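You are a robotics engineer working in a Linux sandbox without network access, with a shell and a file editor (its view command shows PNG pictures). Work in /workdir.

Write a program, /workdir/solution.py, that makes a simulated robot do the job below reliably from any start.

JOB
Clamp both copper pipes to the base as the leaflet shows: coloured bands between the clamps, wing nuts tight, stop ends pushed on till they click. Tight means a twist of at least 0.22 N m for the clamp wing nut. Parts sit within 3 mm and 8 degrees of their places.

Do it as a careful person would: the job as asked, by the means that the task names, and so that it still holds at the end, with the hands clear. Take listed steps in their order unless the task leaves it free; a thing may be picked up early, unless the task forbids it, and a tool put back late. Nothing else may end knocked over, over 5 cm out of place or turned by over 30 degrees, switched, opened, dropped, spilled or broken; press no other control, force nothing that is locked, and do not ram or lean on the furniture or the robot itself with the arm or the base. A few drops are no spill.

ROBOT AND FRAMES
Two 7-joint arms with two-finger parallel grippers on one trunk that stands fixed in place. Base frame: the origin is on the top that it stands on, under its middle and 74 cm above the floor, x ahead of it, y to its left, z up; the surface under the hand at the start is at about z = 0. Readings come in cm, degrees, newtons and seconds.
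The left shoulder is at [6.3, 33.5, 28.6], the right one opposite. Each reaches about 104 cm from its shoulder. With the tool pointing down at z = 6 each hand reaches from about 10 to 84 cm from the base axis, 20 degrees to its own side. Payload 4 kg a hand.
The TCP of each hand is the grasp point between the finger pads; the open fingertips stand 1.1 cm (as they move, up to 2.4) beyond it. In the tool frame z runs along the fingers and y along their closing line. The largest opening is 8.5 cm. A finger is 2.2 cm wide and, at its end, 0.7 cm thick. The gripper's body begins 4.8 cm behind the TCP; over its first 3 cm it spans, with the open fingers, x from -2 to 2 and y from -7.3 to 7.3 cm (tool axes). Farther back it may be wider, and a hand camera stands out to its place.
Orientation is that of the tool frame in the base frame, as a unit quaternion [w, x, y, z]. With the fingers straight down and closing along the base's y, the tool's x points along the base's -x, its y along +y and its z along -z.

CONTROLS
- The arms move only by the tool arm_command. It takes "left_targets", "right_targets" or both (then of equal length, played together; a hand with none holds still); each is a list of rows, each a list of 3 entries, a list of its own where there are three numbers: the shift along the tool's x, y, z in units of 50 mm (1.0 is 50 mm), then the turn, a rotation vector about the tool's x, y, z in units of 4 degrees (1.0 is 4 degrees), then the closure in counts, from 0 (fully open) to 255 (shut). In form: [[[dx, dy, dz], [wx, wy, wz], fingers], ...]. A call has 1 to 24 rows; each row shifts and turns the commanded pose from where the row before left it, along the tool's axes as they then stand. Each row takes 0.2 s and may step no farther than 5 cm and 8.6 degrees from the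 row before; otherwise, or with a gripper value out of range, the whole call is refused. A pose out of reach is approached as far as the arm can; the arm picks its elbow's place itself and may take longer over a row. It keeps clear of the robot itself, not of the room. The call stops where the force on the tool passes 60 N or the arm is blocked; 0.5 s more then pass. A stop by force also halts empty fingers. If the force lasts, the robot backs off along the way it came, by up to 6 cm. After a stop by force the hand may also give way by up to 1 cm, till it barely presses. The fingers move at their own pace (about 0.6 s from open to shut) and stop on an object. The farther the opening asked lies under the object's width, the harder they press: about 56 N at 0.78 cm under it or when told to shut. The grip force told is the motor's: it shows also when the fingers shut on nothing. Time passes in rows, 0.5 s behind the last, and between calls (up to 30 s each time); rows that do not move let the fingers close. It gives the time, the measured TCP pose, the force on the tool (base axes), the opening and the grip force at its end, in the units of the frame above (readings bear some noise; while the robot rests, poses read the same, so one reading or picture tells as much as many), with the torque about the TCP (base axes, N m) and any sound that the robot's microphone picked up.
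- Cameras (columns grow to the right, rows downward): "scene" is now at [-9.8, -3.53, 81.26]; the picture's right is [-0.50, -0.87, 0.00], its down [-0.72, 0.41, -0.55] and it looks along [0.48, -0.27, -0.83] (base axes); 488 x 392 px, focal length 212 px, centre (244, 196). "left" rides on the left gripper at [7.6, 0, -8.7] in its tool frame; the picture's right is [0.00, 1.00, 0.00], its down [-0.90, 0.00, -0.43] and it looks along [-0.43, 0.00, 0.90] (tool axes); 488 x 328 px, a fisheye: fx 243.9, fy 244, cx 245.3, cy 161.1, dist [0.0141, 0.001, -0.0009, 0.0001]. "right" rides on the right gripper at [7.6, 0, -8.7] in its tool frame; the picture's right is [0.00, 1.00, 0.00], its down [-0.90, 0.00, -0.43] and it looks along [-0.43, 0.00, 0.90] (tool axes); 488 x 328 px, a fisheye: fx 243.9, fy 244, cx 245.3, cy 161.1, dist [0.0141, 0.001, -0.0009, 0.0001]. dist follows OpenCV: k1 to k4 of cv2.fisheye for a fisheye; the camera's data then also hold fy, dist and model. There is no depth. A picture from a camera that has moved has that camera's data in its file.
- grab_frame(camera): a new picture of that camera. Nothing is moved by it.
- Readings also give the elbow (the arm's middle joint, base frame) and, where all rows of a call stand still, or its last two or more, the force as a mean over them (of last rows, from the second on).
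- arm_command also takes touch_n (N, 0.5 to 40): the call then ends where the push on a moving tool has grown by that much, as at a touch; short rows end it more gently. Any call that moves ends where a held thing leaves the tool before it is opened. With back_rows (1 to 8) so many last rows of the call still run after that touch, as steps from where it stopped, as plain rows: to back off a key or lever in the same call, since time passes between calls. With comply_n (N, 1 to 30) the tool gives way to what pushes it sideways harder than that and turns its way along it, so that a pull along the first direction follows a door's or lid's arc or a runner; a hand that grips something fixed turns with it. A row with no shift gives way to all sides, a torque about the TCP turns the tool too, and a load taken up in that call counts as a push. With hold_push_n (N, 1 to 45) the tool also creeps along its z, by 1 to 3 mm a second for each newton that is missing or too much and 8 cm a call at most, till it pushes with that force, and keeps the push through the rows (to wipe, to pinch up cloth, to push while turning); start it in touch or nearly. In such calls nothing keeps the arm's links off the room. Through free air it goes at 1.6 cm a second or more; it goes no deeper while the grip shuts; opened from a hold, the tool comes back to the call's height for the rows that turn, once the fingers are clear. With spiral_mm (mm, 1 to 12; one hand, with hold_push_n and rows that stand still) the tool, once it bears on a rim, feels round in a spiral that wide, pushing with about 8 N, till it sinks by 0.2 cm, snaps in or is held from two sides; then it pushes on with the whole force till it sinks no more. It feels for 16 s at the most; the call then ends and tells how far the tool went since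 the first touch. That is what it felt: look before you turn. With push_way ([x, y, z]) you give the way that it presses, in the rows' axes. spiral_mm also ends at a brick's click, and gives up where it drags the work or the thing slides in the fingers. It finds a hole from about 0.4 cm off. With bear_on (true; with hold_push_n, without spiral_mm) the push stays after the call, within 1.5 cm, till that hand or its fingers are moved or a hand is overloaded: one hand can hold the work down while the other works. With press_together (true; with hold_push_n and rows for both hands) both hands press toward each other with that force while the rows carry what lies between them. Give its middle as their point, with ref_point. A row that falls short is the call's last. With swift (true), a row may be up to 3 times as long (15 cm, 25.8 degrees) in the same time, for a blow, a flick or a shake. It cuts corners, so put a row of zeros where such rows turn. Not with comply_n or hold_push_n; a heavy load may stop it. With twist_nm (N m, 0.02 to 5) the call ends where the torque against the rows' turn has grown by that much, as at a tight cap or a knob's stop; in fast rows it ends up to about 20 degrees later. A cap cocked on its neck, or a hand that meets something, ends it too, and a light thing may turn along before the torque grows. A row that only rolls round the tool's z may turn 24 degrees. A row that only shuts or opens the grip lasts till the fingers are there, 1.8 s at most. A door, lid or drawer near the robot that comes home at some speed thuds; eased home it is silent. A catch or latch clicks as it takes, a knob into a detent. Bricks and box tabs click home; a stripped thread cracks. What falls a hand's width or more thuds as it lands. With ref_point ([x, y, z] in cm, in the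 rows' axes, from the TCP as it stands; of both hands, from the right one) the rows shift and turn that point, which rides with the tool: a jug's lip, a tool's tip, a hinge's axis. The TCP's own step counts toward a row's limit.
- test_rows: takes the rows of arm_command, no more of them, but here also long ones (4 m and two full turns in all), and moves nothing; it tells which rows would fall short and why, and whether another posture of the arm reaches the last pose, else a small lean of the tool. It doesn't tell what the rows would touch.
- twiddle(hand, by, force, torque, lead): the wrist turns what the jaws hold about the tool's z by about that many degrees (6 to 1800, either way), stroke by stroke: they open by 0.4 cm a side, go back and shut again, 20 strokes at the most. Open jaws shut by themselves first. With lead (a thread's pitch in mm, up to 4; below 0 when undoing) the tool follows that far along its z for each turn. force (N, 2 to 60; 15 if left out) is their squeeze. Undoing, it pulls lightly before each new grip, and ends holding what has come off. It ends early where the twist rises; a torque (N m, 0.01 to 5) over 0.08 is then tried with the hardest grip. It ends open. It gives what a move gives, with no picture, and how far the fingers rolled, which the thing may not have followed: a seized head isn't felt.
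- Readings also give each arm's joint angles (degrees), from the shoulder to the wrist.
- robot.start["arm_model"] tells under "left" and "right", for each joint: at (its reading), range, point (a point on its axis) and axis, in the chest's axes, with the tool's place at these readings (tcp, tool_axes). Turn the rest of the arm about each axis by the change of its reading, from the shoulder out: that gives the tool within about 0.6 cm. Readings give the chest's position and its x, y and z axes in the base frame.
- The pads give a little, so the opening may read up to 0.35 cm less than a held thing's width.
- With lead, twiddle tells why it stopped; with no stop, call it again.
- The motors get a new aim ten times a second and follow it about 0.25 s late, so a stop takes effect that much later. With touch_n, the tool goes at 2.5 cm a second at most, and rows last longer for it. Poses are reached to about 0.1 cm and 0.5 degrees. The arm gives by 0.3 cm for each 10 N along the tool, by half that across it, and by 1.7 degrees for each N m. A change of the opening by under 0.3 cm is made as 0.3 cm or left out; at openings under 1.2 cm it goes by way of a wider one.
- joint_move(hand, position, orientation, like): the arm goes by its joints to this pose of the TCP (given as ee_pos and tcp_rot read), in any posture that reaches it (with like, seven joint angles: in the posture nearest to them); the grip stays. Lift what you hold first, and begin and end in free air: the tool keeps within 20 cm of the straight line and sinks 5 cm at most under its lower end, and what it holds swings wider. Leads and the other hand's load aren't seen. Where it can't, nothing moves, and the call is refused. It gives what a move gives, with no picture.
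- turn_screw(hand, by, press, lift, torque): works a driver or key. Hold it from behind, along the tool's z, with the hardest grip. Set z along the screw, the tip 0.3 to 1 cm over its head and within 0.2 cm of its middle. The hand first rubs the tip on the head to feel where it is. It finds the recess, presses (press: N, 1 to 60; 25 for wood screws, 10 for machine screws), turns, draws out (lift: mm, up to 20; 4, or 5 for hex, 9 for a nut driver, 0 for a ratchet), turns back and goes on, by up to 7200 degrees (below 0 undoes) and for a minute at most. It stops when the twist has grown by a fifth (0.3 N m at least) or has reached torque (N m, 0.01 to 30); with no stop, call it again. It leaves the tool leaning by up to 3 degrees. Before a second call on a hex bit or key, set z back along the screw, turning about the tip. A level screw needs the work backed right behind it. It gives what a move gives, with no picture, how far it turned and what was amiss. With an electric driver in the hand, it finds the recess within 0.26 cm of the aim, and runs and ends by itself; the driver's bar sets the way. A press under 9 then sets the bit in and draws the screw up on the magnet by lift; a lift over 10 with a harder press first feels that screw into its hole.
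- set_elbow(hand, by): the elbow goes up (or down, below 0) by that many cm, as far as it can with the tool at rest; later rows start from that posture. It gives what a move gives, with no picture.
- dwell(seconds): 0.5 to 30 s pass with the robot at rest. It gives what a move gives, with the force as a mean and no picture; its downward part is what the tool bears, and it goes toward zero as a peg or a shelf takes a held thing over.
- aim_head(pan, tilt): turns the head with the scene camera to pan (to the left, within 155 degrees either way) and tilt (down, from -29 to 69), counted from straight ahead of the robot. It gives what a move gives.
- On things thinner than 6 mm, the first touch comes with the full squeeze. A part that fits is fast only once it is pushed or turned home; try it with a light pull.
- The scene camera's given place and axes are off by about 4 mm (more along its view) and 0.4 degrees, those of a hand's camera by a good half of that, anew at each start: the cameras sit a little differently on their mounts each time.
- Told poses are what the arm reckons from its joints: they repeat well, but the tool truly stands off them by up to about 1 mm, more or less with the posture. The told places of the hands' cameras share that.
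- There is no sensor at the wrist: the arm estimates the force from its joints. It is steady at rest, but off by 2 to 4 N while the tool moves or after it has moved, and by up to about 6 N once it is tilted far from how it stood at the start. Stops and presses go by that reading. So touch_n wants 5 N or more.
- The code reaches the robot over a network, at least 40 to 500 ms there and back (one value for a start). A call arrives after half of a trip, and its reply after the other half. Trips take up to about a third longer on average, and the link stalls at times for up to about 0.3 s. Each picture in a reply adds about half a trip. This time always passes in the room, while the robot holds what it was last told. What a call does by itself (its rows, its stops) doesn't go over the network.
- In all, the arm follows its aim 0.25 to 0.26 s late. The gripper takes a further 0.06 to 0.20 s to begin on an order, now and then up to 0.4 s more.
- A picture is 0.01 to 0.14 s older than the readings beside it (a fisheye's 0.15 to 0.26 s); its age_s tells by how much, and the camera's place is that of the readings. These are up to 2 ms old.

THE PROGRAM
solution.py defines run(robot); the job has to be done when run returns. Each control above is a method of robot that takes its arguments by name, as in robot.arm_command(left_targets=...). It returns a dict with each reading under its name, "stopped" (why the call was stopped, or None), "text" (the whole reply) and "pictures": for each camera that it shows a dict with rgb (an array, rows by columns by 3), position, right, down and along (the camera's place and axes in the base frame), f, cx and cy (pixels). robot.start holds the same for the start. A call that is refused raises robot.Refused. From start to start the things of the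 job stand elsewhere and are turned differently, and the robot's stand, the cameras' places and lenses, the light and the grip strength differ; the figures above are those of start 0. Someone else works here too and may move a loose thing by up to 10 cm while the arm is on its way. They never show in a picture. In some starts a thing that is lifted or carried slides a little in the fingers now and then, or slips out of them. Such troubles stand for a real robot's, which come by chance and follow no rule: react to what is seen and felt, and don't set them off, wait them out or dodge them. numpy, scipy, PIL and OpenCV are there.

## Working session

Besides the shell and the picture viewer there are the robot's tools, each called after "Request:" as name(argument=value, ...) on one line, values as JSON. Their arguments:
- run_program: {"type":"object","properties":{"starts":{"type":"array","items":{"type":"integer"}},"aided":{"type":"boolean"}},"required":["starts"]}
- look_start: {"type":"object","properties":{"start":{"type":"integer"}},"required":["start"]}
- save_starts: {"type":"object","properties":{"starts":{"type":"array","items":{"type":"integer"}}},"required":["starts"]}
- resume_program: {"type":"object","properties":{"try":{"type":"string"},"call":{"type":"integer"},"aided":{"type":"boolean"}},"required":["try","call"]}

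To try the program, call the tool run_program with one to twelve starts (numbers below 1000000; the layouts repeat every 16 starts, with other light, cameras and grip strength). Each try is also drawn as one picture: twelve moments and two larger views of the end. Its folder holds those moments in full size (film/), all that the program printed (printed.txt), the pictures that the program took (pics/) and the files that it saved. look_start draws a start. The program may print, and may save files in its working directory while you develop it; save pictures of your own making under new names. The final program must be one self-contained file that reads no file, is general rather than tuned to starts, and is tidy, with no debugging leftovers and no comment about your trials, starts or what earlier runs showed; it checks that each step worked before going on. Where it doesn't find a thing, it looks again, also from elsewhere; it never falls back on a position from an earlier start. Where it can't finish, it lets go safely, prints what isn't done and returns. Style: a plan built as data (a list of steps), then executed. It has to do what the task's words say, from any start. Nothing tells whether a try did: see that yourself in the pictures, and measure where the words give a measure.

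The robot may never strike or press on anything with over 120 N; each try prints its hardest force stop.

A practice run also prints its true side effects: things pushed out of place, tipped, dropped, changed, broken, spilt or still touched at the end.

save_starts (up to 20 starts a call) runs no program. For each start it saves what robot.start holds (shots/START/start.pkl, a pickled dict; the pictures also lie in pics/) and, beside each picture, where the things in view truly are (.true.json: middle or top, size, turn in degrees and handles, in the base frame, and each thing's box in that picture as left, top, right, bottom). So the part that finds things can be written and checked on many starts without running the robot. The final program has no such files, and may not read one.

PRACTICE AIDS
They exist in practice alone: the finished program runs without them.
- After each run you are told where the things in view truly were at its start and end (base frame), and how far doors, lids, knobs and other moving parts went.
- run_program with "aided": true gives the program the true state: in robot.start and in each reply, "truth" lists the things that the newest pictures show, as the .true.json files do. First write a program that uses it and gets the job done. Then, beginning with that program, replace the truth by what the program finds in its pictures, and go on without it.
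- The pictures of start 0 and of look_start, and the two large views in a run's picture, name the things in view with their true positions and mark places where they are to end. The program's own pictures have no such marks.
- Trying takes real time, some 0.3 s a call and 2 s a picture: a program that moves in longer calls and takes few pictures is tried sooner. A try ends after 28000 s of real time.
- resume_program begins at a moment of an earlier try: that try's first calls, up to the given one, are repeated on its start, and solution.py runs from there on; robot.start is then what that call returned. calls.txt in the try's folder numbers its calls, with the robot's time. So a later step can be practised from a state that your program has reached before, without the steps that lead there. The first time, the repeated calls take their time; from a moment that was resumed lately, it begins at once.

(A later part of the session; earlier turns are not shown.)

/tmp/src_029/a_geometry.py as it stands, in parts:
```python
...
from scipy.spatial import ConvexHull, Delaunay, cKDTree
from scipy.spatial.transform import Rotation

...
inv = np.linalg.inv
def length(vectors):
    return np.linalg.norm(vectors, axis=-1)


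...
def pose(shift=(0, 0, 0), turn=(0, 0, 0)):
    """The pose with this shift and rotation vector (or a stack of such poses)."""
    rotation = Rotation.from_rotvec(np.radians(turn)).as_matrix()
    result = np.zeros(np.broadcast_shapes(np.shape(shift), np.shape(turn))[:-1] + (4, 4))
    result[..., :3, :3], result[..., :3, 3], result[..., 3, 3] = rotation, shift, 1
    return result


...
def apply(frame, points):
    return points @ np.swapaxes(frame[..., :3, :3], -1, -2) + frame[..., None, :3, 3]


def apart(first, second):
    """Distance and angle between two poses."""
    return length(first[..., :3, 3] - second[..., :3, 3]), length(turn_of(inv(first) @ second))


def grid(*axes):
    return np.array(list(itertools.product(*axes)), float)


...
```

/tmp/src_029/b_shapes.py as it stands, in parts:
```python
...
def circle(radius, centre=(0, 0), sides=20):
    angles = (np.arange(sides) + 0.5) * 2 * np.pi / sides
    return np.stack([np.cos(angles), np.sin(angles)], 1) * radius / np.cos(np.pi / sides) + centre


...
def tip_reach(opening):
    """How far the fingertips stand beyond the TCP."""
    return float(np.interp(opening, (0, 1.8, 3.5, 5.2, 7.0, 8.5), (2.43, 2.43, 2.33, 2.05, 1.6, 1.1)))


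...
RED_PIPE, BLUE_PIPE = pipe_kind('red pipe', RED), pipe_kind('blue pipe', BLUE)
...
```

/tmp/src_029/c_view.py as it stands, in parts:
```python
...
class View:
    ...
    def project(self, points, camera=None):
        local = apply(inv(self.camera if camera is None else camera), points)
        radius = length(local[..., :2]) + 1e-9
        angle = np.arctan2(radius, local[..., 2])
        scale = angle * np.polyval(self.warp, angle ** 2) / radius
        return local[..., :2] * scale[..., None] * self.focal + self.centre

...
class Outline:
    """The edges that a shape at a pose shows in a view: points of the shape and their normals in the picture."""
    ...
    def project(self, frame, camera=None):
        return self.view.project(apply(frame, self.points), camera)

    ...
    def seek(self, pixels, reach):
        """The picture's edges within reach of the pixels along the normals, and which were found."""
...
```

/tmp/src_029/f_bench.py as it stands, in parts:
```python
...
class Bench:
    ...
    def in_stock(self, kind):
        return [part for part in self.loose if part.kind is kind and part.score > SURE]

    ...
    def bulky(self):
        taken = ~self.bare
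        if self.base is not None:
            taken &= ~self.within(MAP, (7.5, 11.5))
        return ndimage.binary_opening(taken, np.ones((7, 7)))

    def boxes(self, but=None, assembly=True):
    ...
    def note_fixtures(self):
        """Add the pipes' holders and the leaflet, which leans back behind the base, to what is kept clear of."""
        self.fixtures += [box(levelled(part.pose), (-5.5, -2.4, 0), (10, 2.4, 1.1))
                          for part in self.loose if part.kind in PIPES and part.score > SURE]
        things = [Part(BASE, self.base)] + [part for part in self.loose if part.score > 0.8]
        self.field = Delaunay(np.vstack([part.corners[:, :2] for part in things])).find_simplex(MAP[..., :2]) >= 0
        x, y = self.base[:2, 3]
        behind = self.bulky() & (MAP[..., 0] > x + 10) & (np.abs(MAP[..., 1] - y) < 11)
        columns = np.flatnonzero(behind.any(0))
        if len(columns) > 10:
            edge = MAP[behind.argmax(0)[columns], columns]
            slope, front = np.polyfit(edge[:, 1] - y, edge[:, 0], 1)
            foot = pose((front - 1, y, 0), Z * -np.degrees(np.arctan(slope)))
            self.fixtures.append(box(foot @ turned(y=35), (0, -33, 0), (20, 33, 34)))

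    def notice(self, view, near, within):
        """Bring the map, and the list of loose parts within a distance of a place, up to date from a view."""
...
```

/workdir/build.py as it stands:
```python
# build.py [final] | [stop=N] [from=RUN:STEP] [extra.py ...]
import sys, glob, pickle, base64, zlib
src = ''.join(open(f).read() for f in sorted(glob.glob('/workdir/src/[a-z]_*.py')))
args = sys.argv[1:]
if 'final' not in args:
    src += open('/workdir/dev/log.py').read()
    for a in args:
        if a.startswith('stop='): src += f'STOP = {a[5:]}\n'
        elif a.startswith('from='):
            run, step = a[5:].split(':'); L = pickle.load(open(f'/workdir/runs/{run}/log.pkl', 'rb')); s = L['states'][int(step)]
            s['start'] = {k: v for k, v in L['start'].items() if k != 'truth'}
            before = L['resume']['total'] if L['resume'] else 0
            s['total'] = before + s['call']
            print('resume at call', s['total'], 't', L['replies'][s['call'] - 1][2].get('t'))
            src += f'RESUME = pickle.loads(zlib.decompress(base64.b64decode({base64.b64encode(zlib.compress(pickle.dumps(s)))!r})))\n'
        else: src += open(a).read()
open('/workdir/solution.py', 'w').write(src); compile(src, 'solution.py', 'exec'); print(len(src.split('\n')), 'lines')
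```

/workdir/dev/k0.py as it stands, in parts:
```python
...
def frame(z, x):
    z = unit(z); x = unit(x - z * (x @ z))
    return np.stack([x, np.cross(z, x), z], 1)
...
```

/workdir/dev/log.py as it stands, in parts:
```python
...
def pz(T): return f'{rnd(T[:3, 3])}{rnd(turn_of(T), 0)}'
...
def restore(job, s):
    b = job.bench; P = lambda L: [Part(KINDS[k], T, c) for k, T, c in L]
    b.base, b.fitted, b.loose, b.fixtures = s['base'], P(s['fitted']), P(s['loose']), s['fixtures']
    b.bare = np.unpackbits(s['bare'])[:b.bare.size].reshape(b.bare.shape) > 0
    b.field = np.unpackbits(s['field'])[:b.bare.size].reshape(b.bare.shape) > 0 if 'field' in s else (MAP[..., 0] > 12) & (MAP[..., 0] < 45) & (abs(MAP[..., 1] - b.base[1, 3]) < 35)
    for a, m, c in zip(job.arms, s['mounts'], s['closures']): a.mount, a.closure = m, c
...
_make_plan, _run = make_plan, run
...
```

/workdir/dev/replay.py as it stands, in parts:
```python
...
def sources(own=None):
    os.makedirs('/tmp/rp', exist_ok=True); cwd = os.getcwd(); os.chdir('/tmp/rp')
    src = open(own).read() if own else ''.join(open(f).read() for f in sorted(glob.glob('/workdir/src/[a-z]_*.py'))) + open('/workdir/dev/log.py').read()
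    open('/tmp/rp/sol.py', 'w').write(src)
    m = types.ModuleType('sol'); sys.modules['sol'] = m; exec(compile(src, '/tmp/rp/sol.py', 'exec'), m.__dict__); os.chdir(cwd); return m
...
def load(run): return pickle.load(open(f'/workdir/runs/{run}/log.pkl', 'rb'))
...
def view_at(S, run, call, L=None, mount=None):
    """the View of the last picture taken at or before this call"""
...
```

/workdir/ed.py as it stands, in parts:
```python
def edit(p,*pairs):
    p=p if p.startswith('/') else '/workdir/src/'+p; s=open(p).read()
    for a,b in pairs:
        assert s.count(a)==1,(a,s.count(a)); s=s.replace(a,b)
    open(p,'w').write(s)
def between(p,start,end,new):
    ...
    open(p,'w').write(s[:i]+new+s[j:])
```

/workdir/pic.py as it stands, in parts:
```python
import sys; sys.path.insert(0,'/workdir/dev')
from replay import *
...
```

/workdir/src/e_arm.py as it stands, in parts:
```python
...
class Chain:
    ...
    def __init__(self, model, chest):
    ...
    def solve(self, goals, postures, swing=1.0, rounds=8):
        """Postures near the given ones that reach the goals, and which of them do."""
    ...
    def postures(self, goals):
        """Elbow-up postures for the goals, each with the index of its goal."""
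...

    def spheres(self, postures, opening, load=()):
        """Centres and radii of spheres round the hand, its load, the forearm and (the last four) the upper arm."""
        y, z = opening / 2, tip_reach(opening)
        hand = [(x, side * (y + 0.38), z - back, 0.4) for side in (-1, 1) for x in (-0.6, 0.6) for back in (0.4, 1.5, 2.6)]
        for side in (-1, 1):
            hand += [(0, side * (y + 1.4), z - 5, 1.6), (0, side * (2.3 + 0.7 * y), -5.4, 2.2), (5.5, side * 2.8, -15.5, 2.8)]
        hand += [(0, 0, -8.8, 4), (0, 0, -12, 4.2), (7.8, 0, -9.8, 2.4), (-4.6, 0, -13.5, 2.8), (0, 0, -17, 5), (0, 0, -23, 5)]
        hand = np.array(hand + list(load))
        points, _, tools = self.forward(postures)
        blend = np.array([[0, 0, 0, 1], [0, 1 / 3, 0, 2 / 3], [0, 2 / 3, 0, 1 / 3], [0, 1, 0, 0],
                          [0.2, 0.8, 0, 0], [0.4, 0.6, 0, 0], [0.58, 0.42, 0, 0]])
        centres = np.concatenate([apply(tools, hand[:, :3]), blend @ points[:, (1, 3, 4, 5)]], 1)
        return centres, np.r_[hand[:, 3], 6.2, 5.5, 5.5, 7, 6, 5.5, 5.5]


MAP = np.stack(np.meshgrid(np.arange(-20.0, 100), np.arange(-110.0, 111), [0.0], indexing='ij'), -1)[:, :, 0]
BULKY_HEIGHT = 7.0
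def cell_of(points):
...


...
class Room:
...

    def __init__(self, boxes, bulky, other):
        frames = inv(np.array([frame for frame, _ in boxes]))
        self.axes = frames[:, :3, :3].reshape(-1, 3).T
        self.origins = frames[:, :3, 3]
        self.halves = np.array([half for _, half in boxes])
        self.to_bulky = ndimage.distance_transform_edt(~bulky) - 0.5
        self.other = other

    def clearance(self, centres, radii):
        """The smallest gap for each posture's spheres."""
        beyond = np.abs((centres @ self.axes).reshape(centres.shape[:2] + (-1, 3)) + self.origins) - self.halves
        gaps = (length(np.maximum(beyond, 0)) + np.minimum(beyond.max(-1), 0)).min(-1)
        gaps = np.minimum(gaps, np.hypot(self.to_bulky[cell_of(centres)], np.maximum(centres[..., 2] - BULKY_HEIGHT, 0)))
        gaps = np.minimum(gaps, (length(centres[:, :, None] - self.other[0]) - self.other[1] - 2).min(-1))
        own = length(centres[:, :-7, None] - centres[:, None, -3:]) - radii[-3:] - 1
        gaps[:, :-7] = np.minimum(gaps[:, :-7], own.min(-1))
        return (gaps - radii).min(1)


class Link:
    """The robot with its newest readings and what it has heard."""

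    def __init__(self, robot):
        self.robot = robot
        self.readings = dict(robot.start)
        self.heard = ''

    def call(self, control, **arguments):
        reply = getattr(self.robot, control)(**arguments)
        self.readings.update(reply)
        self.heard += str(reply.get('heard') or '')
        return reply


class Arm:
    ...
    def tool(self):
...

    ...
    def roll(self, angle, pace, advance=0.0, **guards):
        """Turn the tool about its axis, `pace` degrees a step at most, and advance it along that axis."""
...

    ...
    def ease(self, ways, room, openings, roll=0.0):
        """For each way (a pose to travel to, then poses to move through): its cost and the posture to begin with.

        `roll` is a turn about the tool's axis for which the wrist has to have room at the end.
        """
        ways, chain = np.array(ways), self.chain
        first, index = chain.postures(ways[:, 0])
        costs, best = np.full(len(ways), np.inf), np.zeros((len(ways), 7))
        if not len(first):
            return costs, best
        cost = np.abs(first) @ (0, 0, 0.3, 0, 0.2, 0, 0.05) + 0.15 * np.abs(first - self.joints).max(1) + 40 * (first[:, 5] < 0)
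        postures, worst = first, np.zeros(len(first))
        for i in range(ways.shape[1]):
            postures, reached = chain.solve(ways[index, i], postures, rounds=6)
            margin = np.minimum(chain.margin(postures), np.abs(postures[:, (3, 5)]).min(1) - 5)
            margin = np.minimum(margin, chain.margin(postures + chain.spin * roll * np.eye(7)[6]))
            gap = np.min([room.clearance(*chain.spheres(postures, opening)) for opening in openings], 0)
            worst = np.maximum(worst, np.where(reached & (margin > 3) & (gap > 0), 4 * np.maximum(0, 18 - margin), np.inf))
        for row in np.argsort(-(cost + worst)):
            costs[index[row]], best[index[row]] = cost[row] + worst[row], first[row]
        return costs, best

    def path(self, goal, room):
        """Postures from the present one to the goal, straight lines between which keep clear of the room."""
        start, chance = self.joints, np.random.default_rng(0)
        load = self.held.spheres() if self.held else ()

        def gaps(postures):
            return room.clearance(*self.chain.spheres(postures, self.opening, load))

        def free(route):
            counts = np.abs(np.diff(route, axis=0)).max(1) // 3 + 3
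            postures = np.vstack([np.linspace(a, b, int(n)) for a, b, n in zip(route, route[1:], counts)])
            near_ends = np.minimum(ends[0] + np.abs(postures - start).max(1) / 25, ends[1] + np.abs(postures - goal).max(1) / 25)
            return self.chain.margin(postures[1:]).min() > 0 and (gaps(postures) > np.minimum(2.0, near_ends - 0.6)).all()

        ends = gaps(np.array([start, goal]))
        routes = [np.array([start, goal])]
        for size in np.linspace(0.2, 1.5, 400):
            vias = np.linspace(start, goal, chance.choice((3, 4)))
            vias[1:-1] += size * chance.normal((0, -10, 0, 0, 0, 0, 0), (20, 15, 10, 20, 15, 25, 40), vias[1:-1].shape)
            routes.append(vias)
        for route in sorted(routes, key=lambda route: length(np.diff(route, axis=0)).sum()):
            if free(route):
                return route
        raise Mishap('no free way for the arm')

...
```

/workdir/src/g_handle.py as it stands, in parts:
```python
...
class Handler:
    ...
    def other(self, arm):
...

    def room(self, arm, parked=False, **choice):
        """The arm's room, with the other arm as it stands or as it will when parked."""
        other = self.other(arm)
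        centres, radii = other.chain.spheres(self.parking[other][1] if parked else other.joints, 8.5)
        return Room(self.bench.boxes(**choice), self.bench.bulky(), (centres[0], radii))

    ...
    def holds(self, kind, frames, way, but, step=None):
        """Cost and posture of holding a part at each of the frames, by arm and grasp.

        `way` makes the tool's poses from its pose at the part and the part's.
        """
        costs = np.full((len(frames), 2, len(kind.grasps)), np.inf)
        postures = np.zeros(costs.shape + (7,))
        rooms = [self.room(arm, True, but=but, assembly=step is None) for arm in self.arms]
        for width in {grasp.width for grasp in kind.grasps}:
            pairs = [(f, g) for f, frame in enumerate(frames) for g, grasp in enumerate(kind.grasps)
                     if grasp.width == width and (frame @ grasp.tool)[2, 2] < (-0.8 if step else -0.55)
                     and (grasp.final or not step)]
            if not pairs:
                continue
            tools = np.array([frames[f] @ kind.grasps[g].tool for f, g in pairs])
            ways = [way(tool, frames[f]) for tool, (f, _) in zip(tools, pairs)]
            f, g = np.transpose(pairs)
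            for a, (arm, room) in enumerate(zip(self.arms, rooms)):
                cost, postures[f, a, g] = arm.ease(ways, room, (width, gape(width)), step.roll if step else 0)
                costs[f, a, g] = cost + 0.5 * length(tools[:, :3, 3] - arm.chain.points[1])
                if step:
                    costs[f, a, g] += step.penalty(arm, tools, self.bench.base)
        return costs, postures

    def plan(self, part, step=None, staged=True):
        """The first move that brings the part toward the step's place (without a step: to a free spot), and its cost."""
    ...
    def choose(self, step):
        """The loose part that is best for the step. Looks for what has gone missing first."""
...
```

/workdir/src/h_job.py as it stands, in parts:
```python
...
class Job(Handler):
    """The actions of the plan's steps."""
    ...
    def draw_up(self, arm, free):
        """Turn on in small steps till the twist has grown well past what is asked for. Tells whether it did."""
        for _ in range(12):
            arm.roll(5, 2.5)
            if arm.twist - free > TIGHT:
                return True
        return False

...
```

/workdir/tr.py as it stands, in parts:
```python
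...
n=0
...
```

View /tmp/m.png

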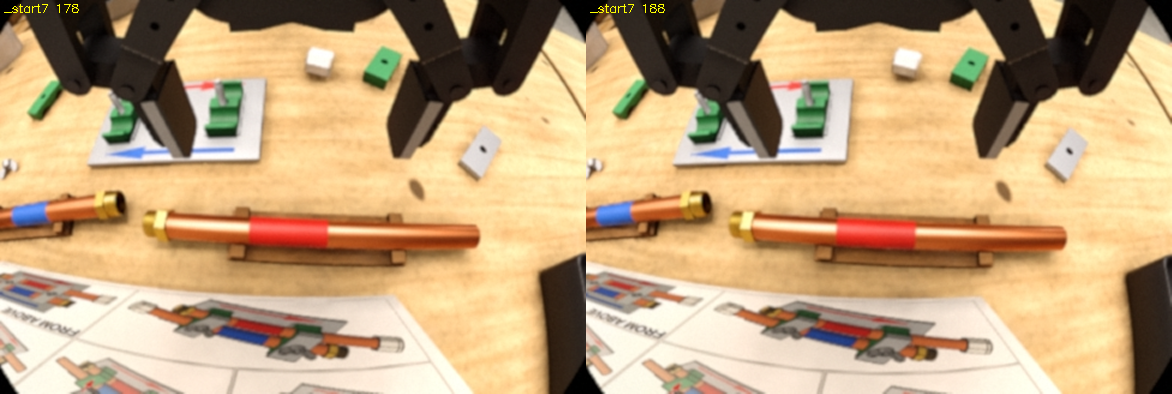

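```bash
cd /workdir; cat > dev/t9.py <<'E'
import sys; sys.path.insert(0,'/workdir/dev')
from replay import *
def job_at(run,step,S=None):
    S=S or sources(); L=load(run); st=L['states'][step]
    class Rb:
        class Refused(Exception): pass
    R=Rb(); R.start=dict(L['start'])
    for c,k,r in L['replies'][:st['call']]:
        if not isinstance(r,str): R.start.update(r)
    job=S.Job(R); S.restore(job,st); return S,job
def draw(S,job,path='/tmp/m.png',sc=4):
    b=job.bench; im=np.zeros(b.bare.shape+(3,),np.uint8); im[b.bare]=(120,170,210); im[b.bulky()]=(60,60,160); im[b.field&b.bare]=(150,200,240)
    im=cv2.resize(im,None,fx=sc,fy=sc,interpolation=cv2.INTER_NEAREST)
    for f,h in b.boxes()[1:]:
        c=S.apply(f,S.grid((-1,1),(-1,1),(-1,1))*h); p=((c[:,:2]-S.MAP[0,0,:2]+.5)*sc)[:,::-1].astype(np.int32)
        cv2.polylines(im,[cv2.convexHull(p)],True,(0,0,0),1)
    cv2.imwrite(path,im[::-1,::-1][60:420,60:820])
if __name__=='__main__':
    S,job=job_at('030_start7',4); draw(S,job)
    print([ (S.pz(f),h) for f,h in job.bench.fixtures[-3:]])
    part=job.bench.in_stock(S.RED_PIPE)[0]; print(S.pz(part.pose))
    arm=job.arms[0]; room=job.room(arm,True,but=part)
    for g in S.RED_PIPE.grasps:
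        t=part.pose@g.tool; q,i=arm.chain.postures(t[None])
        c,r=arm.chain.spheres(q,3.6)
        beyond=np.abs((c@room.axes).reshape(c.shape[:2]+(-1,3))+room.origins)-room.halves
        gaps=(S.length(np.maximum(beyond,0))+np.minimum(beyond.max(-1),0))-r[:,None]
        k=gaps.min((1,2)).argmax(); s,bx=np.unravel_index(gaps[k].argmin(),gaps[k].shape)
        print(len(q),room.clearance(c,r).max().round(2),gaps[k].min().round(2),'sphere',s,'box',bx,len(job.bench.fixtures))
E
python3 dev/t9.py
```

```text
[('[46.61, 36.95, 0.55][0.0, 0.0, 87.0]', array([7.75, 2.4 , 0.55])), ('[45.85, 4.61, 0.55][0.0, 0.0, -84.0]', array([7.75, 2.4 , 0.55])), ('[70.58, 23.78, 8.19][-2.0, 35.0, 5.0]', array([10., 33., 17.]))]
[46.49, 34.7, 1.89][0.0, 0.0, 87.0]
24 -0.1 0.34 sphere 6 box 15 18
24 -0.1 0.34 sphere 3 box 15 18
24 -0.1 0.21 sphere 9 box 15 18
24 -0.1 0.21 sphere 0 box 15 18
26 -0.1 0.19 sphere 6 box 15 18
26 -0.1 0.19 sphere 3 box 15 18
```

View /tmp/m.png

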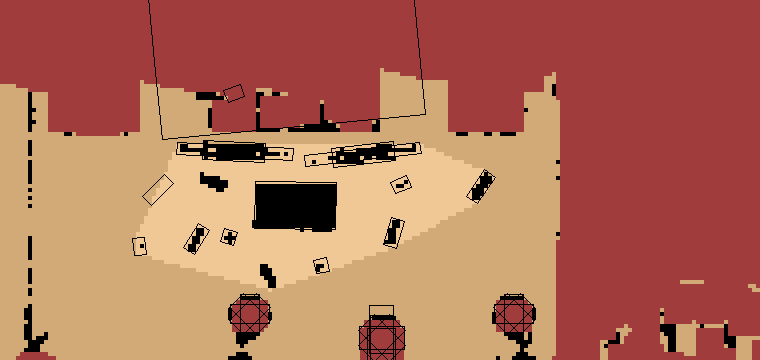

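```bash
cd /workdir; python3 - <<'E'
from ed import *
edit('a_geometry.py',("from scipy.spatial.transform import Rotation","from scipy.spatial.distance import cdist\nfrom scipy.spatial.transform import Rotation"))
between('e_arm.py',"    def __init__(self, boxes, bulky, other):","class Link:",'''    def __init__(self, boxes, bulky, other):
        self.boxes = [(frame[None, :3, 3], inv(frame), half) for frame, half in boxes]
        self.to_bulky = ndimage.distance_transform_edt(~bulky) - 0.5
        self.other = other

    def clearance(self, centres, radii):
        """The smallest gap for each posture's spheres."""
        points = centres.reshape(-1, 3)
        gaps = np.hypot(self.to_bulky[cell_of(points)], np.maximum(points[:, 2] - BULKY_HEIGHT, 0))
        gaps = np.minimum(gaps, (cdist(self.other[0], points) - self.other[1][:, None]).min(0) - 2)
        for middle, into, half in self.boxes:
            near = np.flatnonzero(cdist(middle, points)[0] < length(half) + 10)
            beyond = np.abs(apply(into, points[near])) - half
            gaps[near] = np.minimum(gaps[near], length(np.maximum(beyond, 0)) + np.minimum(beyond.max(1), 0))
        gaps = gaps.reshape(centres.shape[:2])
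        own = length(centres[:, :-7, None] - centres[:, None, -3:]) - radii[-3:] - 1
        gaps[:, :-7] = np.minimum(gaps[:, :-7], own.min(-1))
        return (gaps - radii).min(1)


''')
between('e_arm.py',"        ways, chain = np.array(ways), self.chain","    def path(",'''        chain = self.chain
        ways, copies = np.unique(np.round(ways, 5) + 0.0, axis=0, return_inverse=True)
        first, index = chain.postures(ways[:, 0])
        cost = np.abs(first) @ (0, 0, 0.3, 0, 0.2, 0, 0.05) + 0.15 * np.abs(first - self.joints).max(1) + 40 * (first[:, 5] < 0)
        postures, strain = first.copy(), np.zeros(len(first))
        for goals in np.swapaxes(ways, 0, 1):
            rows = np.flatnonzero(np.isfinite(strain))
            if not len(rows):
                break
            postures[rows], reached = chain.solve(goals[index[rows]], postures[rows], rounds=5)
            now = postures[rows]
            margin = np.minimum(chain.margin(now), np.abs(now[:, (3, 5)]).min(1) - 5)
            margin = np.minimum(margin, chain.margin(now + chain.spin * roll * np.eye(7)[6]))
            gap = room.clearance(*chain.spheres(now, openings))
            extra = 4 * np.maximum(0, 18 - margin) + 2000 * np.maximum(0, -gap)
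            strain[rows] = np.maximum(strain[rows], np.where(reached & (margin > 3) & (gap > -0.4), extra, np.inf))
        costs, best = np.full(len(ways), np.inf), np.zeros((len(ways), 7))
        for row in np.argsort(-(cost + strain)):
            costs[index[row]], best[index[row]] = cost[row] + strain[row], first[row]
        return costs[copies.ravel()], best[copies.ravel()]

''')
edit('e_arm.py',
('''    def spheres(self, postures, opening, load=()):
        """Centres and radii of spheres round the hand, its load, the forearm and (the last four) the upper arm."""
        y, z = opening / 2, tip_reach(opening)
        hand = [(x, side * (y + 0.38), z - back, 0.4) for side in (-1, 1) for x in (-0.6, 0.6) for back in (0.4, 1.5, 2.6)]
        for side in (-1, 1):
            hand += [(0, side * (y + 1.4), z - 5, 1.6), (0, side * (2.3 + 0.7 * y), -5.4, 2.2), (5.5, side * 2.8, -15.5, 2.8)]
        hand += [(0, 0, -8.8, 4), (0, 0, -12, 4.2), (7.8, 0, -9.8, 2.4), (-4.6, 0, -13.5, 2.8), (0, 0, -17, 5), (0, 0, -23, 5)]
''','''    def spheres(self, postures, openings, load=()):
        """Centres and radii of spheres round the hand, its load, the forearm and (the last four) the upper arm."""
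        hand = [(0, 0, -8.8, 4), (0, 0, -12, 4.2), (7.8, 0, -9.8, 2.4), (-4.6, 0, -13.5, 2.8),
                (5.5, -2.8, -15.5, 2.8), (5.5, 2.8, -15.5, 2.8), (0, 0, -17, 5), (0, 0, -23, 5)]
        for opening, side in itertools.product(openings, (-1, 1)):
            y, z = opening / 2, tip_reach(opening)
            hand += [(x, side * (y + 0.38), z - back, 0.4) for x in (-0.6, 0.6) for back in (0.4, 1.5, 2.6)]
            hand += [(0, side * (y + 1.4), z - 5, 1.6), (0, side * (2.3 + 0.7 * y), -5.4, 2.2)]
'''),
("self.chain.spheres(postures, self.opening, load)","self.chain.spheres(postures, [self.opening], load)"))
edit('g_handle.py',("else other.joints, 8.5)","else other.joints, [8.5])"),
('''                     if grasp.width == width and (frame @ grasp.tool)[2, 2] < (-0.8 if step else -0.55)
                     and (grasp.final or not step)]''','''                     if grasp.width == width and (grasp.final or not step)
                     and frame[2] @ grasp.tool[:, 2] < (-0.8 if step else -0.55) and abs(frame[2] @ grasp.tool[:, 1]) < 0.35]'''))
edit('f_bench.py',('''(20, 33, 34)))
''','''(20, 33, 34)))
            self.bare |= (np.abs(apply(inv(foot), MAP)[..., :2] - (3, 0)) < (3, 33)).all(-1)
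'''))
edit('h_job.py',("for _ in range(12):\n            arm.roll(5, 2.5)","for _ in range(14):\n            arm.roll(5, 2.5)"))
E
cat > dev/t10.py <<'E'
import sys; sys.path.insert(0,'/workdir/dev')
from t9 import *
import time,resource,cProfile,pstats
for run,step in (('030_start5',15),('030_start5',10),('030_start5',6),('030_start7',4)):
    S,job=job_at(run,step); st=S._make_plan()[step]
    t=time.process_time(); pr=cProfile.Profile(); pr.enable()
    part=job.choose(st); t1=time.process_time(); m,c=job.plan(part,st); pr.disable()
    print(run,step,f'{t1-t:.1f} {time.process_time()-t1:.1f}',c,m and (m.arm.name,S.pz(m.end)),resource.getrusage(0).ru_maxrss//1024,'MB')
    if step==15: pstats.Stats(pr).sort_stats('tottime').print_stats(7)
E
python3 dev/t10.py 2>&1 | grep -v '^$' | cut -c1-150
```

```text
030_start5 15 0.6 5.1 411.1416136025391 ('right', '[17.0, 7.0, 1.55][0.0, 0.0, -45.0]') 195 MB
         390089 function calls (390071 primitive calls) in 4.392 seconds
   Ordered by: internal time
   List reduced from 256 to 7 due to restriction <7>
   ncalls  tottime  percall  cumtime  percall filename:lineno(function)
      660    0.937    0.001    0.966    0.001 /tmp/rp/sol.py:695(forward)
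    10058    0.573    0.000    0.573    0.000 {method 'reduce' of 'numpy.ufunc' objects}
       46    0.363    0.008    1.337    0.029 /tmp/rp/sol.py:779(clearance)
      582    0.265    0.000    1.103    0.002 /tmp/rp/sol.py:53(turn_of)
     1330    0.247    0.000    0.247    0.000 {built-in method scipy.spatial._distance_pybind.cdist_euclidean}
       62    0.228    0.004    2.659    0.043 /tmp/rp/sol.py:707(solve)
030_start5 10 0.5 3.0 409.9524924066857 ('right', '[20.0, -7.0, 0.27][-24.0, 10.0, 133.0]') 195 MB
030_start5 6 0.9 0.5 96.11260312905203 ('left', '[33.05, 15.93, 3.51][127.0, -127.0, 0.0]') 195 MB
030_start7 4 0.0 0.2 325.8571456582164 ('left', '[31.27, 21.69, 2.57][0.0, -1.0, 89.0]') 195 MB
```

```bash
cd /workdir; grep -n "left the tool" runs/0*/trace.txt | cut -c1-150; python3 - <<'E'
import sys; sys.path.insert(0,'dev')
from replay import *
L=load('028_start2')
for i,(c,k,r) in enumerate(L['replies']):
    if not isinstance(r,str) and 'left the tool' in str(r.get('stopped')):
        for j in range(i-5,i+1):
            c,k,r=L['replies'][j]; print(j+1,c,r.get('t'),[ (r.get(h+'_ee_pos'),r.get(h+'_opening')) for h in ('left','right')], r.get('stopped'))
E
```

```text
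runs/028_start0/trace.txt:113: 320  556.0    * arm_command stopped in row 4 (right hand): the held thing left the tool; the comma 
runs/028_start0/trace.txt:114: 320  556.0   RECOVER <run_path>.Mishap: stopped in row 4 (right hand): the held thing left the tool; the commanded pose
```

```bash
cd /workdir; python3 - <<'E'
import sys; sys.path.insert(0,'dev')
from replay import *
L=load('028_start0')
for j in range(315,321):
    c,k,r=L['replies'][j]; print(j+1,c,r.get('t'),r.get('right_ee_pos'),r.get('right_opening'), r.get('stopped'), r.get('heard'))
E
python3 tr.py 028_start0 305 345 | cut -c1-140; python3 build.py
```

```text
316 arm_command 550.1 [21.8, -17.59, 5.21] 8.48 None None
317 arm_command 552.1 [20.94, -17.98, 1.85] 8.48 None None
318 arm_command 553.4 [21.05, -18.05, 1.86] 8.48 None None
319 arm_command 554.6 [21.05, -18.05, 1.86] 7.48 None None
320 arm_command 556.0 [21.02, -18.01, 11.82] 6.6 stopped in row 4 (right hand): the held thing left the tool; the commanded pose is now the measured one None
321 arm_command 556.9 [21.03, -18.01, 11.83] 6.6 None None
305 feel_in [-.08 -.1 .1][.1 0 -.1] F[-2 1 1] q[53 45 -2 104 21 58 20] cpu 5
309 base [-.04 -.02 -.04][-.3 0 0] s0.96 at [32.95 -17.93 -.02]
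309 fitted True [-.06 .06 .07][.2 -.3 -.4] s0.91 TRUE [33 -11.9 3.5] 90 180
309 STEP 8 put a cover plate on stud 1 cpu 82
309 choose plate [20.9 -18.3 .5] up[0 0 1] .95
313 inspect right plate [20.7 -18.2 .5] up[0 0 1] .94 moved [.2 .3] TRUE [20.8 -18.2 .5] 31 0
320 * arm_command stopped in row 4 (right hand): the held thing left the tool; the comma
320 RECOVER stopped in row 4 (right hand): the held thing left the tool; the commanded pose is now the measured one ['run' 'action' 'put_on'
323 STEP 8 put a cover plate on stud 1 cpu 89
323 choose plate [41 20 .5] up[0 0 1] .70
328 inspect right plate [41 19.9 .5] up[0 0 1] .87 moved [.1 .6] TRUE [41.1 20 .5] 45 0
339 take right lean 0 open 7.48 q[56 54 0 56 0 70 -12] final cpu 4
343 held [.11 .05 -.28][.6 .3 .7] s1 at [32.94 -23.8 10.77] TRUE [33 -23.8 10.6] 89 0
343 base [.1 -.07 .09][-.1 -.1 -.1] s0.99 at [33.04 -18 .07]
1876 lines
```

Request:
run_program(starts=[103,104,106,108])

```text
start 103: the program ran to its end; ended at 1588 s after 836 calls; force stops 0; side effects: none; picture: runs/031_start103/film.png
truly, at the start (base frame, cm): 
truly, at the end (base frame, cm): clamp shell middle [33.2, 26.7, 1.7], turned 89.0 degrees; clamp shell middle [33.2, 26.6, 3.5], turned 89.0 degrees; clamp cover plate middle [33.2, 26.7, 4.2], turned -90.0 degrees; clamp shell middle [33.1, 14.7, 1.7], turned -90.0 degrees; clamp shell middle [33.1, 14.7, 3.5], turned 89.0 degrees; clamp cover plate middle [33.2, 14.6, 4.2], turned 89.0 degrees; red banded pipe middle [31.4, 22.7, 2.6], turned 62.0 degrees; blue banded pipe middle [35.0, 18.3, 2.6], turned -14.0 degrees; clamp wing nut middle [33.3, 26.6, 5.8], turned -133.0 degrees; clamp wing nut middle [33.2, 14.6, 5.8], turned -122.0 degrees; pipe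 stop end middle [34.8, 4.8, 2.6], turned -158.0 degrees; pipe stop end middle [31.5, 36.3, 2.6], turned -31.0 degrees; red pipe holder middle [46.8, 37.0, 0.8], turned -93.0 degrees
Done.

start 104: the program ran to its end; ended at 1378 s after 785 calls; force stops 0; side effects: none; picture: runs/031_start104/film.png
truly, at the start (base frame, cm): 
truly, at the end (base frame, cm): 
lay the red pipe in the shells: the red pipe does not keep still in the fingers
lay the red pipe in the shells: no red pipe is to be found
lay the red pipe in the shells: no red pipe is to be found
lay the red pipe in the shells: no red pipe is to be found
lay the red pipe in the shells: no red pipe is to be found
dev: gave up

start 106: the program ran to its end; ended at 1133 s after 610 calls; force stops 0; side effects: none; picture: runs/031_start106/film.png
truly, at the start (base frame, cm): 
truly, at the end (base frame, cm): clamp shell middle [32.9, -14.1, 1.7], turned 90.0 degrees; clamp shell middle [32.9, -14.1, 3.5], turned -90.0 degrees; clamp cover plate middle [33.0, -14.1, 4.3], turned 90.0 degrees; clamp shell middle [32.9, -2.1, 1.7], turned -90.0 degrees; clamp shell middle [32.9, -2.2, 3.5], turned -90.0 degrees; clamp cover plate middle [44.9, -7.2, 0.5], turned -101.0 degrees; red banded pipe middle [31.1, -6.1, 2.6], turned -180.0 degrees; blue banded pipe middle [34.7, -10.2, 2.6], turned 101.0 degrees; clamp wing nut middle [33.7, 33.2, 0.6], turned -122.0 degrees; clamp wing nut middle [26.6, -35.3, 0.6], turned -23.0 degrees; pipe stop end middle [18.4, 1.6, 1.5], turned 84.0 degrees; pipe stop end middle [41.9, 29.0, 1.5], turned 180.0 degrees; pipe run leaflet middle [65.0, -19.5, 13.3], turned -97.0 degrees; clamp base middle [32.9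, -8.2, 2.8], turned -90.0 degrees; red pipe holder middle [49.7, 11.6, 0.8], turned -90.0 degrees; blue pipe holder middle [44.8, -28.7, 0.8], turned -91.0 degrees
put a cover plate on stud 2: the cover plate looks different each time
put a cover plate on stud 2: the cover plate looks different each time
put a cover plate on stud 2: the cover plate looks different each time
put a cover plate on stud 2: the cover plate looks different each time
put a cover plate on stud 2: the cover plate looks different each time
dev: gave up

start 108: the program ran to its end; ended at 297 s after 137 calls; force stops 0; side effects: none; picture: runs/031_start108/film.png
truly, at the start (base frame, cm): 
truly, at the end (base frame, cm): 
put a lower shell on stud 2: the arm falls short of its aim
put a lower shell on stud 2: no free way for the arm
put a lower shell on stud 2: no free way for the arm
put a lower shell on stud 2: no free way for the arm
put a lower shell on stud 2: no free way for the arm
dev: gave up
```

```bash
cd /workdir; python3 tr.py 031_start104 | grep -n -B16 -A8 'does not keep' | cut -c1-150; echo; python3 tr.py 031_start106 | grep -B14 -m1 'looks diff' | cut -c1-150; echo; python3 tr.py 031_start108 115 137 | cut -c1-190
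```

```text
41-129 STEP 3 clear the way for the pipes cpu 34
42-129 STEP 4 lay the red pipe in the shells cpu 34
43-129 choose pipe [44 -5.6 1.2] up[0 0 1] .82
44-132 inspect right pipe [44.2 -5.6 1.9] up[0 0 1] .72 moved [.7 .5]
45-136 inspect right pipe [44.1 -5.6 1.9] up[0 0 1] .76 moved [.1 .2]
46-143 take right lean 15 open 2.16 q[45 40 3 85 9 66 -141] final
47-146 held [-.05 -.01 .25][.4 2.5 0] s0.8 at [31.19 -18.11 11.03]
48-146 base [0 .06 .01][0 -.3 .1] s0.98 at [33.06 -18.02 -.03]
49-154 held [.14 0 -.35][.6 -2.6 .4] s0.79 at [31.23 -18.05 4.95]
50-154 base [.01 -.03 .06][.2 .4 0] s0.95 at [33.07 -18.05 .02]
51-161 held [.36 .03 -.27][.6 -5.6 -.1] s0.73 at [31.2 -18.35 5]
52-161 base [-.01 .01 .03][.4 -.2 .1] s0.97 at [33.06 -18.04 .06]
53-168 held [-.17 -.04 .43][-.1 2.7 .2] s0.75 at [31.27 -18.08 4.21]
54-168 base [.04 .05 -.04][-.7 .8 -.1] s0.96 at [33.1 -17.99 .02]
55-175 held [-.06 -.02 -.24][1.3 -.3 .5] s0.78 at [31.37 -17.9 4.91]
56-175 base [0 .01 -.05][-.1 -.3 0] s0.96 at [33.1 -17.98 -.03]
57:175 RECOVER the red pipe does not keep still in the fingers ['run' 'action' 'put_on' 'feel_in' 'line_up']
58-181 STEP 4 lay the red pipe in the shells cpu 43
59-334 search red pipe False cpu 27
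60-334 RECOVER no red pipe is to be found ['run' 'action' 'put_on' 'fetch' 'choose']
61-336 STEP 4 lay the red pipe in the shells cpu 70
62-485 search red pipe False cpu 26
63-485 RECOVER no red pipe is to be found ['run' 'action' 'put_on' 'fetch' 'choose']
64-487 STEP 4 lay the red pipe in the shells cpu 96
65-635 search red pipe False cpu 26

347 base [.13 .16 .04][-.7 -.2 -.1] s0.99 at [33.01 -8.25 .03]
355 held [0 0 -.02][.1 -.1 .2] s1 at [32.95 -14.23 6.71]
355 base [-.02 .01 .05][.4 -.1 0] s1 at [32.99 -8.24 .08]
357 feel_in [.06 -.01 .14][-.1 -.3 0] F[0 0 1] q[62 47 3 84 -2 48 -149]
361 base [.03 0 -.07][-.1 .2 0] s0.99 at [33.02 -8.24 .01]
361 fitted True [.06 -.07 .01][-.3 -.1 .5] s0.98
361 STEP 9 put a cover plate on stud 2 cpu 77
361 choose plate [44.8 -7.4 .5] up[0 0 1] .92
366 inspect left plate [45 -7.2 .5] up[0 0 1] .93 moved [.3 .8]
374 inspect right plate [44.8 -7.3 .5] up[0 0 1] .89 moved [.2 .6]
382 inspect left plate [45 -7.2 .5] up[0 0 1] .89 moved [.2 .5]
390 inspect right plate [44.6 -7.3 .5] up[0 0 1] .83 moved [.4 .5]
398 inspect left plate [45.1 -7.2 .5] up[0 0 1] .93 moved [.5 .3]
406 inspect right plate [44.8 -7.3 .5] up[0 0 1] .89 moved [.3 .5]
406 RECOVER the cover plate looks different each time ['run' 'action' 'put_on' 'fetch' 'take']

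119 RECOVER the arm falls short of its aim ['run' 'action' 'put_on' 'fetch' 'take' 'grab' 'settle']
122 STEP 2 put a lower shell on stud 2 cpu 32
122 choose shell [8.2 22.7 .9] up[0 0 1] .96
126 inspect right shell [1.5 22.3 .9] up[0 0 1] .95 moved [6.7 .8]
127 RECOVER no free way for the arm ['run' 'action' 'put_on' 'fetch' 'take' 'travel' 'path']
130 STEP 2 put a lower shell on stud 2 cpu 36
130 choose shell [1.5 22.3 .9] up[0 0 1] .95
131 RECOVER no free way for the arm ['run' 'action' 'put_on' 'fetch' 'take' 'travel' 'path']
133 STEP 2 put a lower shell on stud 2 cpu 39
133 choose shell [1.5 22.3 .9] up[0 0 1] .95
134 RECOVER no free way for the arm ['run' 'action' 'put_on' 'fetch' 'take' 'travel' 'path']
136 STEP 2 put a lower shell on stud 2 cpu 41
136 choose shell [1.5 22.3 .9] up[0 0 1] .95
137 GIVE UP no free way for the arm
137 END cpu 43
```

```bash
cd /workdir; python3 tr.py 031_start108 71 119 | cut -c1-150; python3 - <<'E'
import sys; sys.path.insert(0,'dev')
from replay import *
L=load('031_start108')
for j in range(107,128):
    c,k,r=L['replies'][j]
    if c in('dwell','grab_frame'): continue
    print(j+1,c,r.get('right_ee_pos'),np.round(r.get('right_joint angles')).astype(int).tolist(),r.get('right_opening'), r.get('stopped'), r['text'][:0], [l for l in r['text'].split('\n') if 'short' in l or 'reach' in l][:1])
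E
python3 pic.py 3 1 031_start108:112 :126 031_start104:136 :146 :161 :175
```

```text
73 base [.21 0 -.14][.4 -.4 -.2] s0.99 at [28.15 6.98 -.14]
73 look_around base [28 6.91 0][0 0 0] mounts ['[.04 .01 -.11][0 0 0]' '[-.2 .13 -.03][0 0 0]']
end [24.5 -10.2 1.5] up[0 0 1] .91
nut [20.7 28.1 1] up[-.9 0 -.4] .90
shell [8.1 22.6 .9] up[0 0 1] .92
end [20 21.3 1.5] up[0 0 1] .88
shell [24 37.9 .9] up[0 0 -1] .95
pipe [38.2 22.5 1.9] up[0 0 1] .90
nut [29.5 -22 1] up[-.9 0 -.4] .91
plate [15.9 2.1 .5] up[0 0 1] .91
shell [12.8 -14.6 .9] up[0 0 1] .95
plate [16.8 -33.3 .5] up[0 0 1] .90
shell [18.5 -21.9 .9] up[0 0 -1] .91
pipe [40.3 -11.6 1.2] up[0 0 1] .87 cpu 21
73 STEP 1 put a lower shell on stud 1 cpu 22
73 choose shell [12.8 -14.6 .9] up[0 0 1] .95
77 inspect left shell [13.1 -14.7 .9] up[0 0 1] .98 moved [.3 .2]
84 take left lean 0 open 6.67 q[82 35 0 95 0 50 108] final
87 held [-.16 -.05 -.03][-.2 -.3 -.2] s0.83 at [27.96 .75 10.9]
87 base [-.03 .04 -.02][-.1 0 0] s0.99 at [27.97 6.94 -.02]
93 held [.01 -.01 -.03][0 .4 0] s0.82 at [28 .93 7.12]
93 base [.01 -.01 .04][-.1 -.2 0] s0.99 at [27.98 6.93 .02]
97 feel_in [-.06 -.14 -.02][.2 -.1 -1.5] F[-3 3 7] q[58 37 4 118 -6 26 -138]
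101 base [-.04 -.02 -.03][0 .2 -1.1] s0.99 at [27.94 6.91 -.01]
101 fitted True [.1 -.1 -.03][-.1 0 -.7] s0.97
101 STEP 2 put a lower shell on stud 2 cpu 29
101 choose shell [8.1 22.6 .9] up[0 0 1] .92
110 inspect right shell [8.2 22.7 .9] up[0 0 1] .96 moved [.1 .3]
119 RECOVER the arm falls short of its aim ['run' 'action' 'put_on' 'fetch' 'take' 'grab' 'settle']
108 joint_move [14.02, 22.14, 8.31] [65, 53, -2, 74, -30, 66, -56] 8.11 None  []
111 arm_command [14.06, 22.11, 8.31] [65, 53, -2, 74, -30, 66, -56] 8.11 None  []
112 arm_command [14.21, 22.26, 8.33] [65, 53, -2, 73, -30, 67, -56] 8.11 None  []
113 arm_command [10.58, 22.5, 5.12] [68, 55, -3, 76, -31, 62, -56] 8.11 None  []
114 arm_command [9.27, 22.62, 2.66] [70, 57, -2, 78, -32, 58, -55] 8.11 None  ["right hand out of reach, approached as far as the arm can: row 7 (row 7: the arm would meet the robot's body; short by 0.5 cm and 0.0 degrees)"]
115 arm_command [9.28, 22.63, 2.69] [70, 57, -2, 78, -32, 58, -55] 8.11 None  ["right hand out of reach, approached as far as the arm can: row 1 (row 1: the arm would meet the robot's body; short by 0.7 cm and 0.0 degrees)"]
116 arm_command [9.28, 22.63, 2.68] [70, 57, -2, 78, -32, 58, -55] 8.11 None  ["right hand out of reach, approached as far as the arm can: row 1 (row 1: the arm would meet the robot's body; short by 0.7 cm and 0.0 degrees)"]
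117 arm_command [9.28, 22.63, 2.68] [70, 57, -2, 78, -32, 58, -55] 8.11 None  ["right hand out of reach, approached as far as the arm can: row 1 (row 1: the arm would meet the robot's body; short by 0.7 cm and 0.0 degrees)"]
118 arm_command [9.28, 22.63, 2.68] [70, 57, -2, 78, -32, 58, -55] 8.11 None  ["right hand out of reach, approached as far as the arm can: row 1 (row 1: the arm would meet the robot's body; short by 0.7 cm and 0.0 degrees)"]
119 arm_command [9.28, 22.63, 2.68] [70, 57, -2, 78, -32, 58, -55] 8.11 None  ["right hand out of reach, approached as far as the arm can: row 1 (row 1: the arm would meet the robot's body; short by 0.7 cm and 0.0 degrees)"]
120 arm_command [9.28, 22.63, 2.68] [70, 57, -2, 78, -32, 58, -55] 8.11 None  []
121 arm_command [9.28, 22.63, 2.68] [70, 57, -2, 78, -32, 58, -55] 8.52 None  []
122 arm_command [9.38, 22.53, 13.98] [70, 47, -1, 75, -30, 69, -62] 8.52 None  []
123 arm_command [9.38, 22.53, 13.99] [70, 47, -1, 75, -30, 69, -62] 8.11 None  []
124 joint_move [14.17, 22.24, 8.23] [66, 53, -1, 73, -30, 67, -56] 8.11 None  []
127 arm_command [14.15, 22.24, 8.3] [66, 53, -1, 73, -30, 67, -56] 8.11 None  []
128 arm_command [14.15, 22.24, 8.3] [66, 53, -1, 73, -30, 67, -56] 8.11 None  []
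```

View /tmp/m.png

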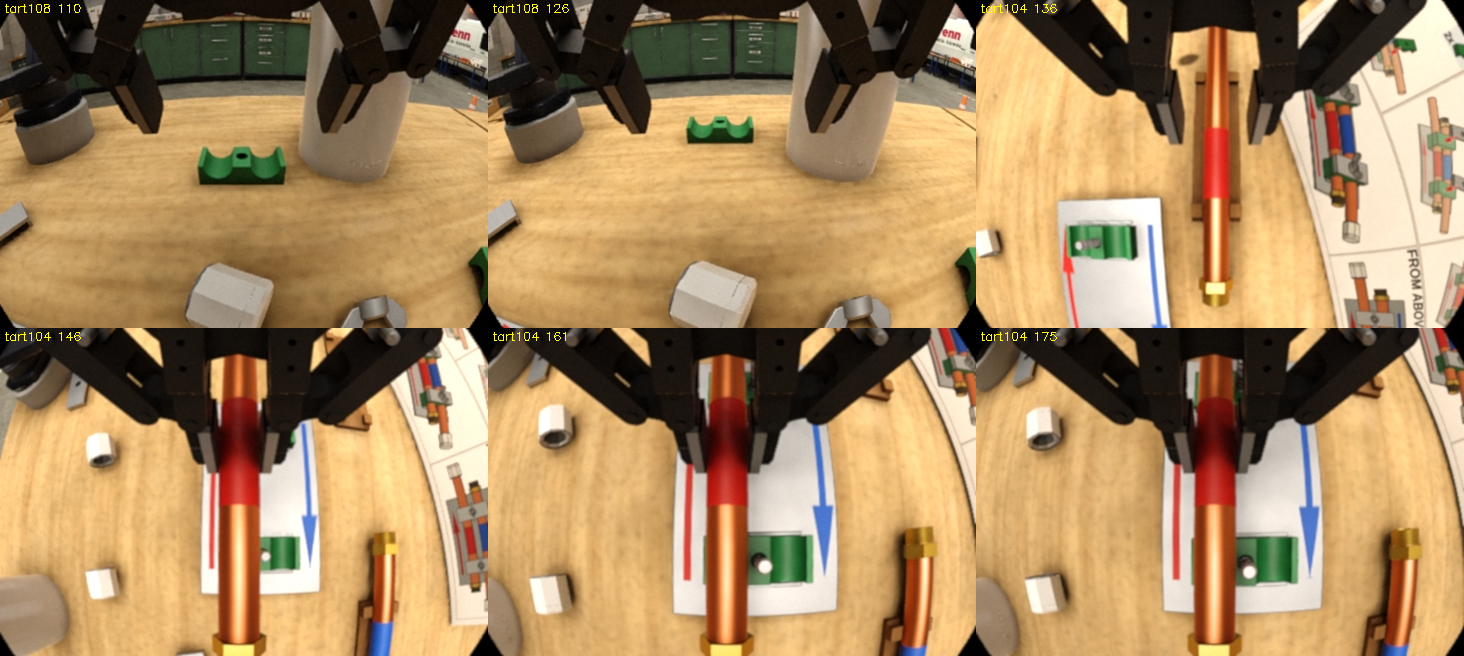

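```bash
cd /workdir; cat > dev/t11.py <<'E'
import sys; sys.path.insert(0,'/workdir/dev')
from t9 import *
S=sources(); run='031_start104'; L=load(run)
ims=[]
g=[g for g in S.RED_PIPE.grasps]
for call in (146,161):
    v=view_at(S,run,call,L)
    best=min(g,key=lambda g:S.apart(v.tool@S.inv(g.tool),S.pose(turn=(0,0,90)))[1]) if call==146 else best
    H=S.inv(best.tool); print(S.pz(H))
    o=S.Outline(v,S.RED_PIPE.shape,v.tool@H); p=o.project(v.tool@H); e,f=o.seek(p,1.0); print(f.mean())
    k=3; im=cv2.resize(v.rgb[:,190:310,::-1].astype(np.uint8),None,fx=k,fy=k,interpolation=cv2.INTER_CUBIC)
    for q,ok in zip(p,f): cv2.circle(im,tuple(np.round((q-(190,0)+.5)*k-.5).astype(int).tolist()),1,(0,255,0) if ok else (255,255,0),-1)
    ims.append(np.rot90(im))
cv2.imwrite('/tmp/m.png',np.vstack(ims))
E
python3 dev/t11.py
```

```text
[0.0, 0.0, 1.86][0.0, 165.0, 0.0]
0.7964912280701755
[0.0, 0.0, 1.86][0.0, 165.0, 0.0]
0.7197231833910035
```

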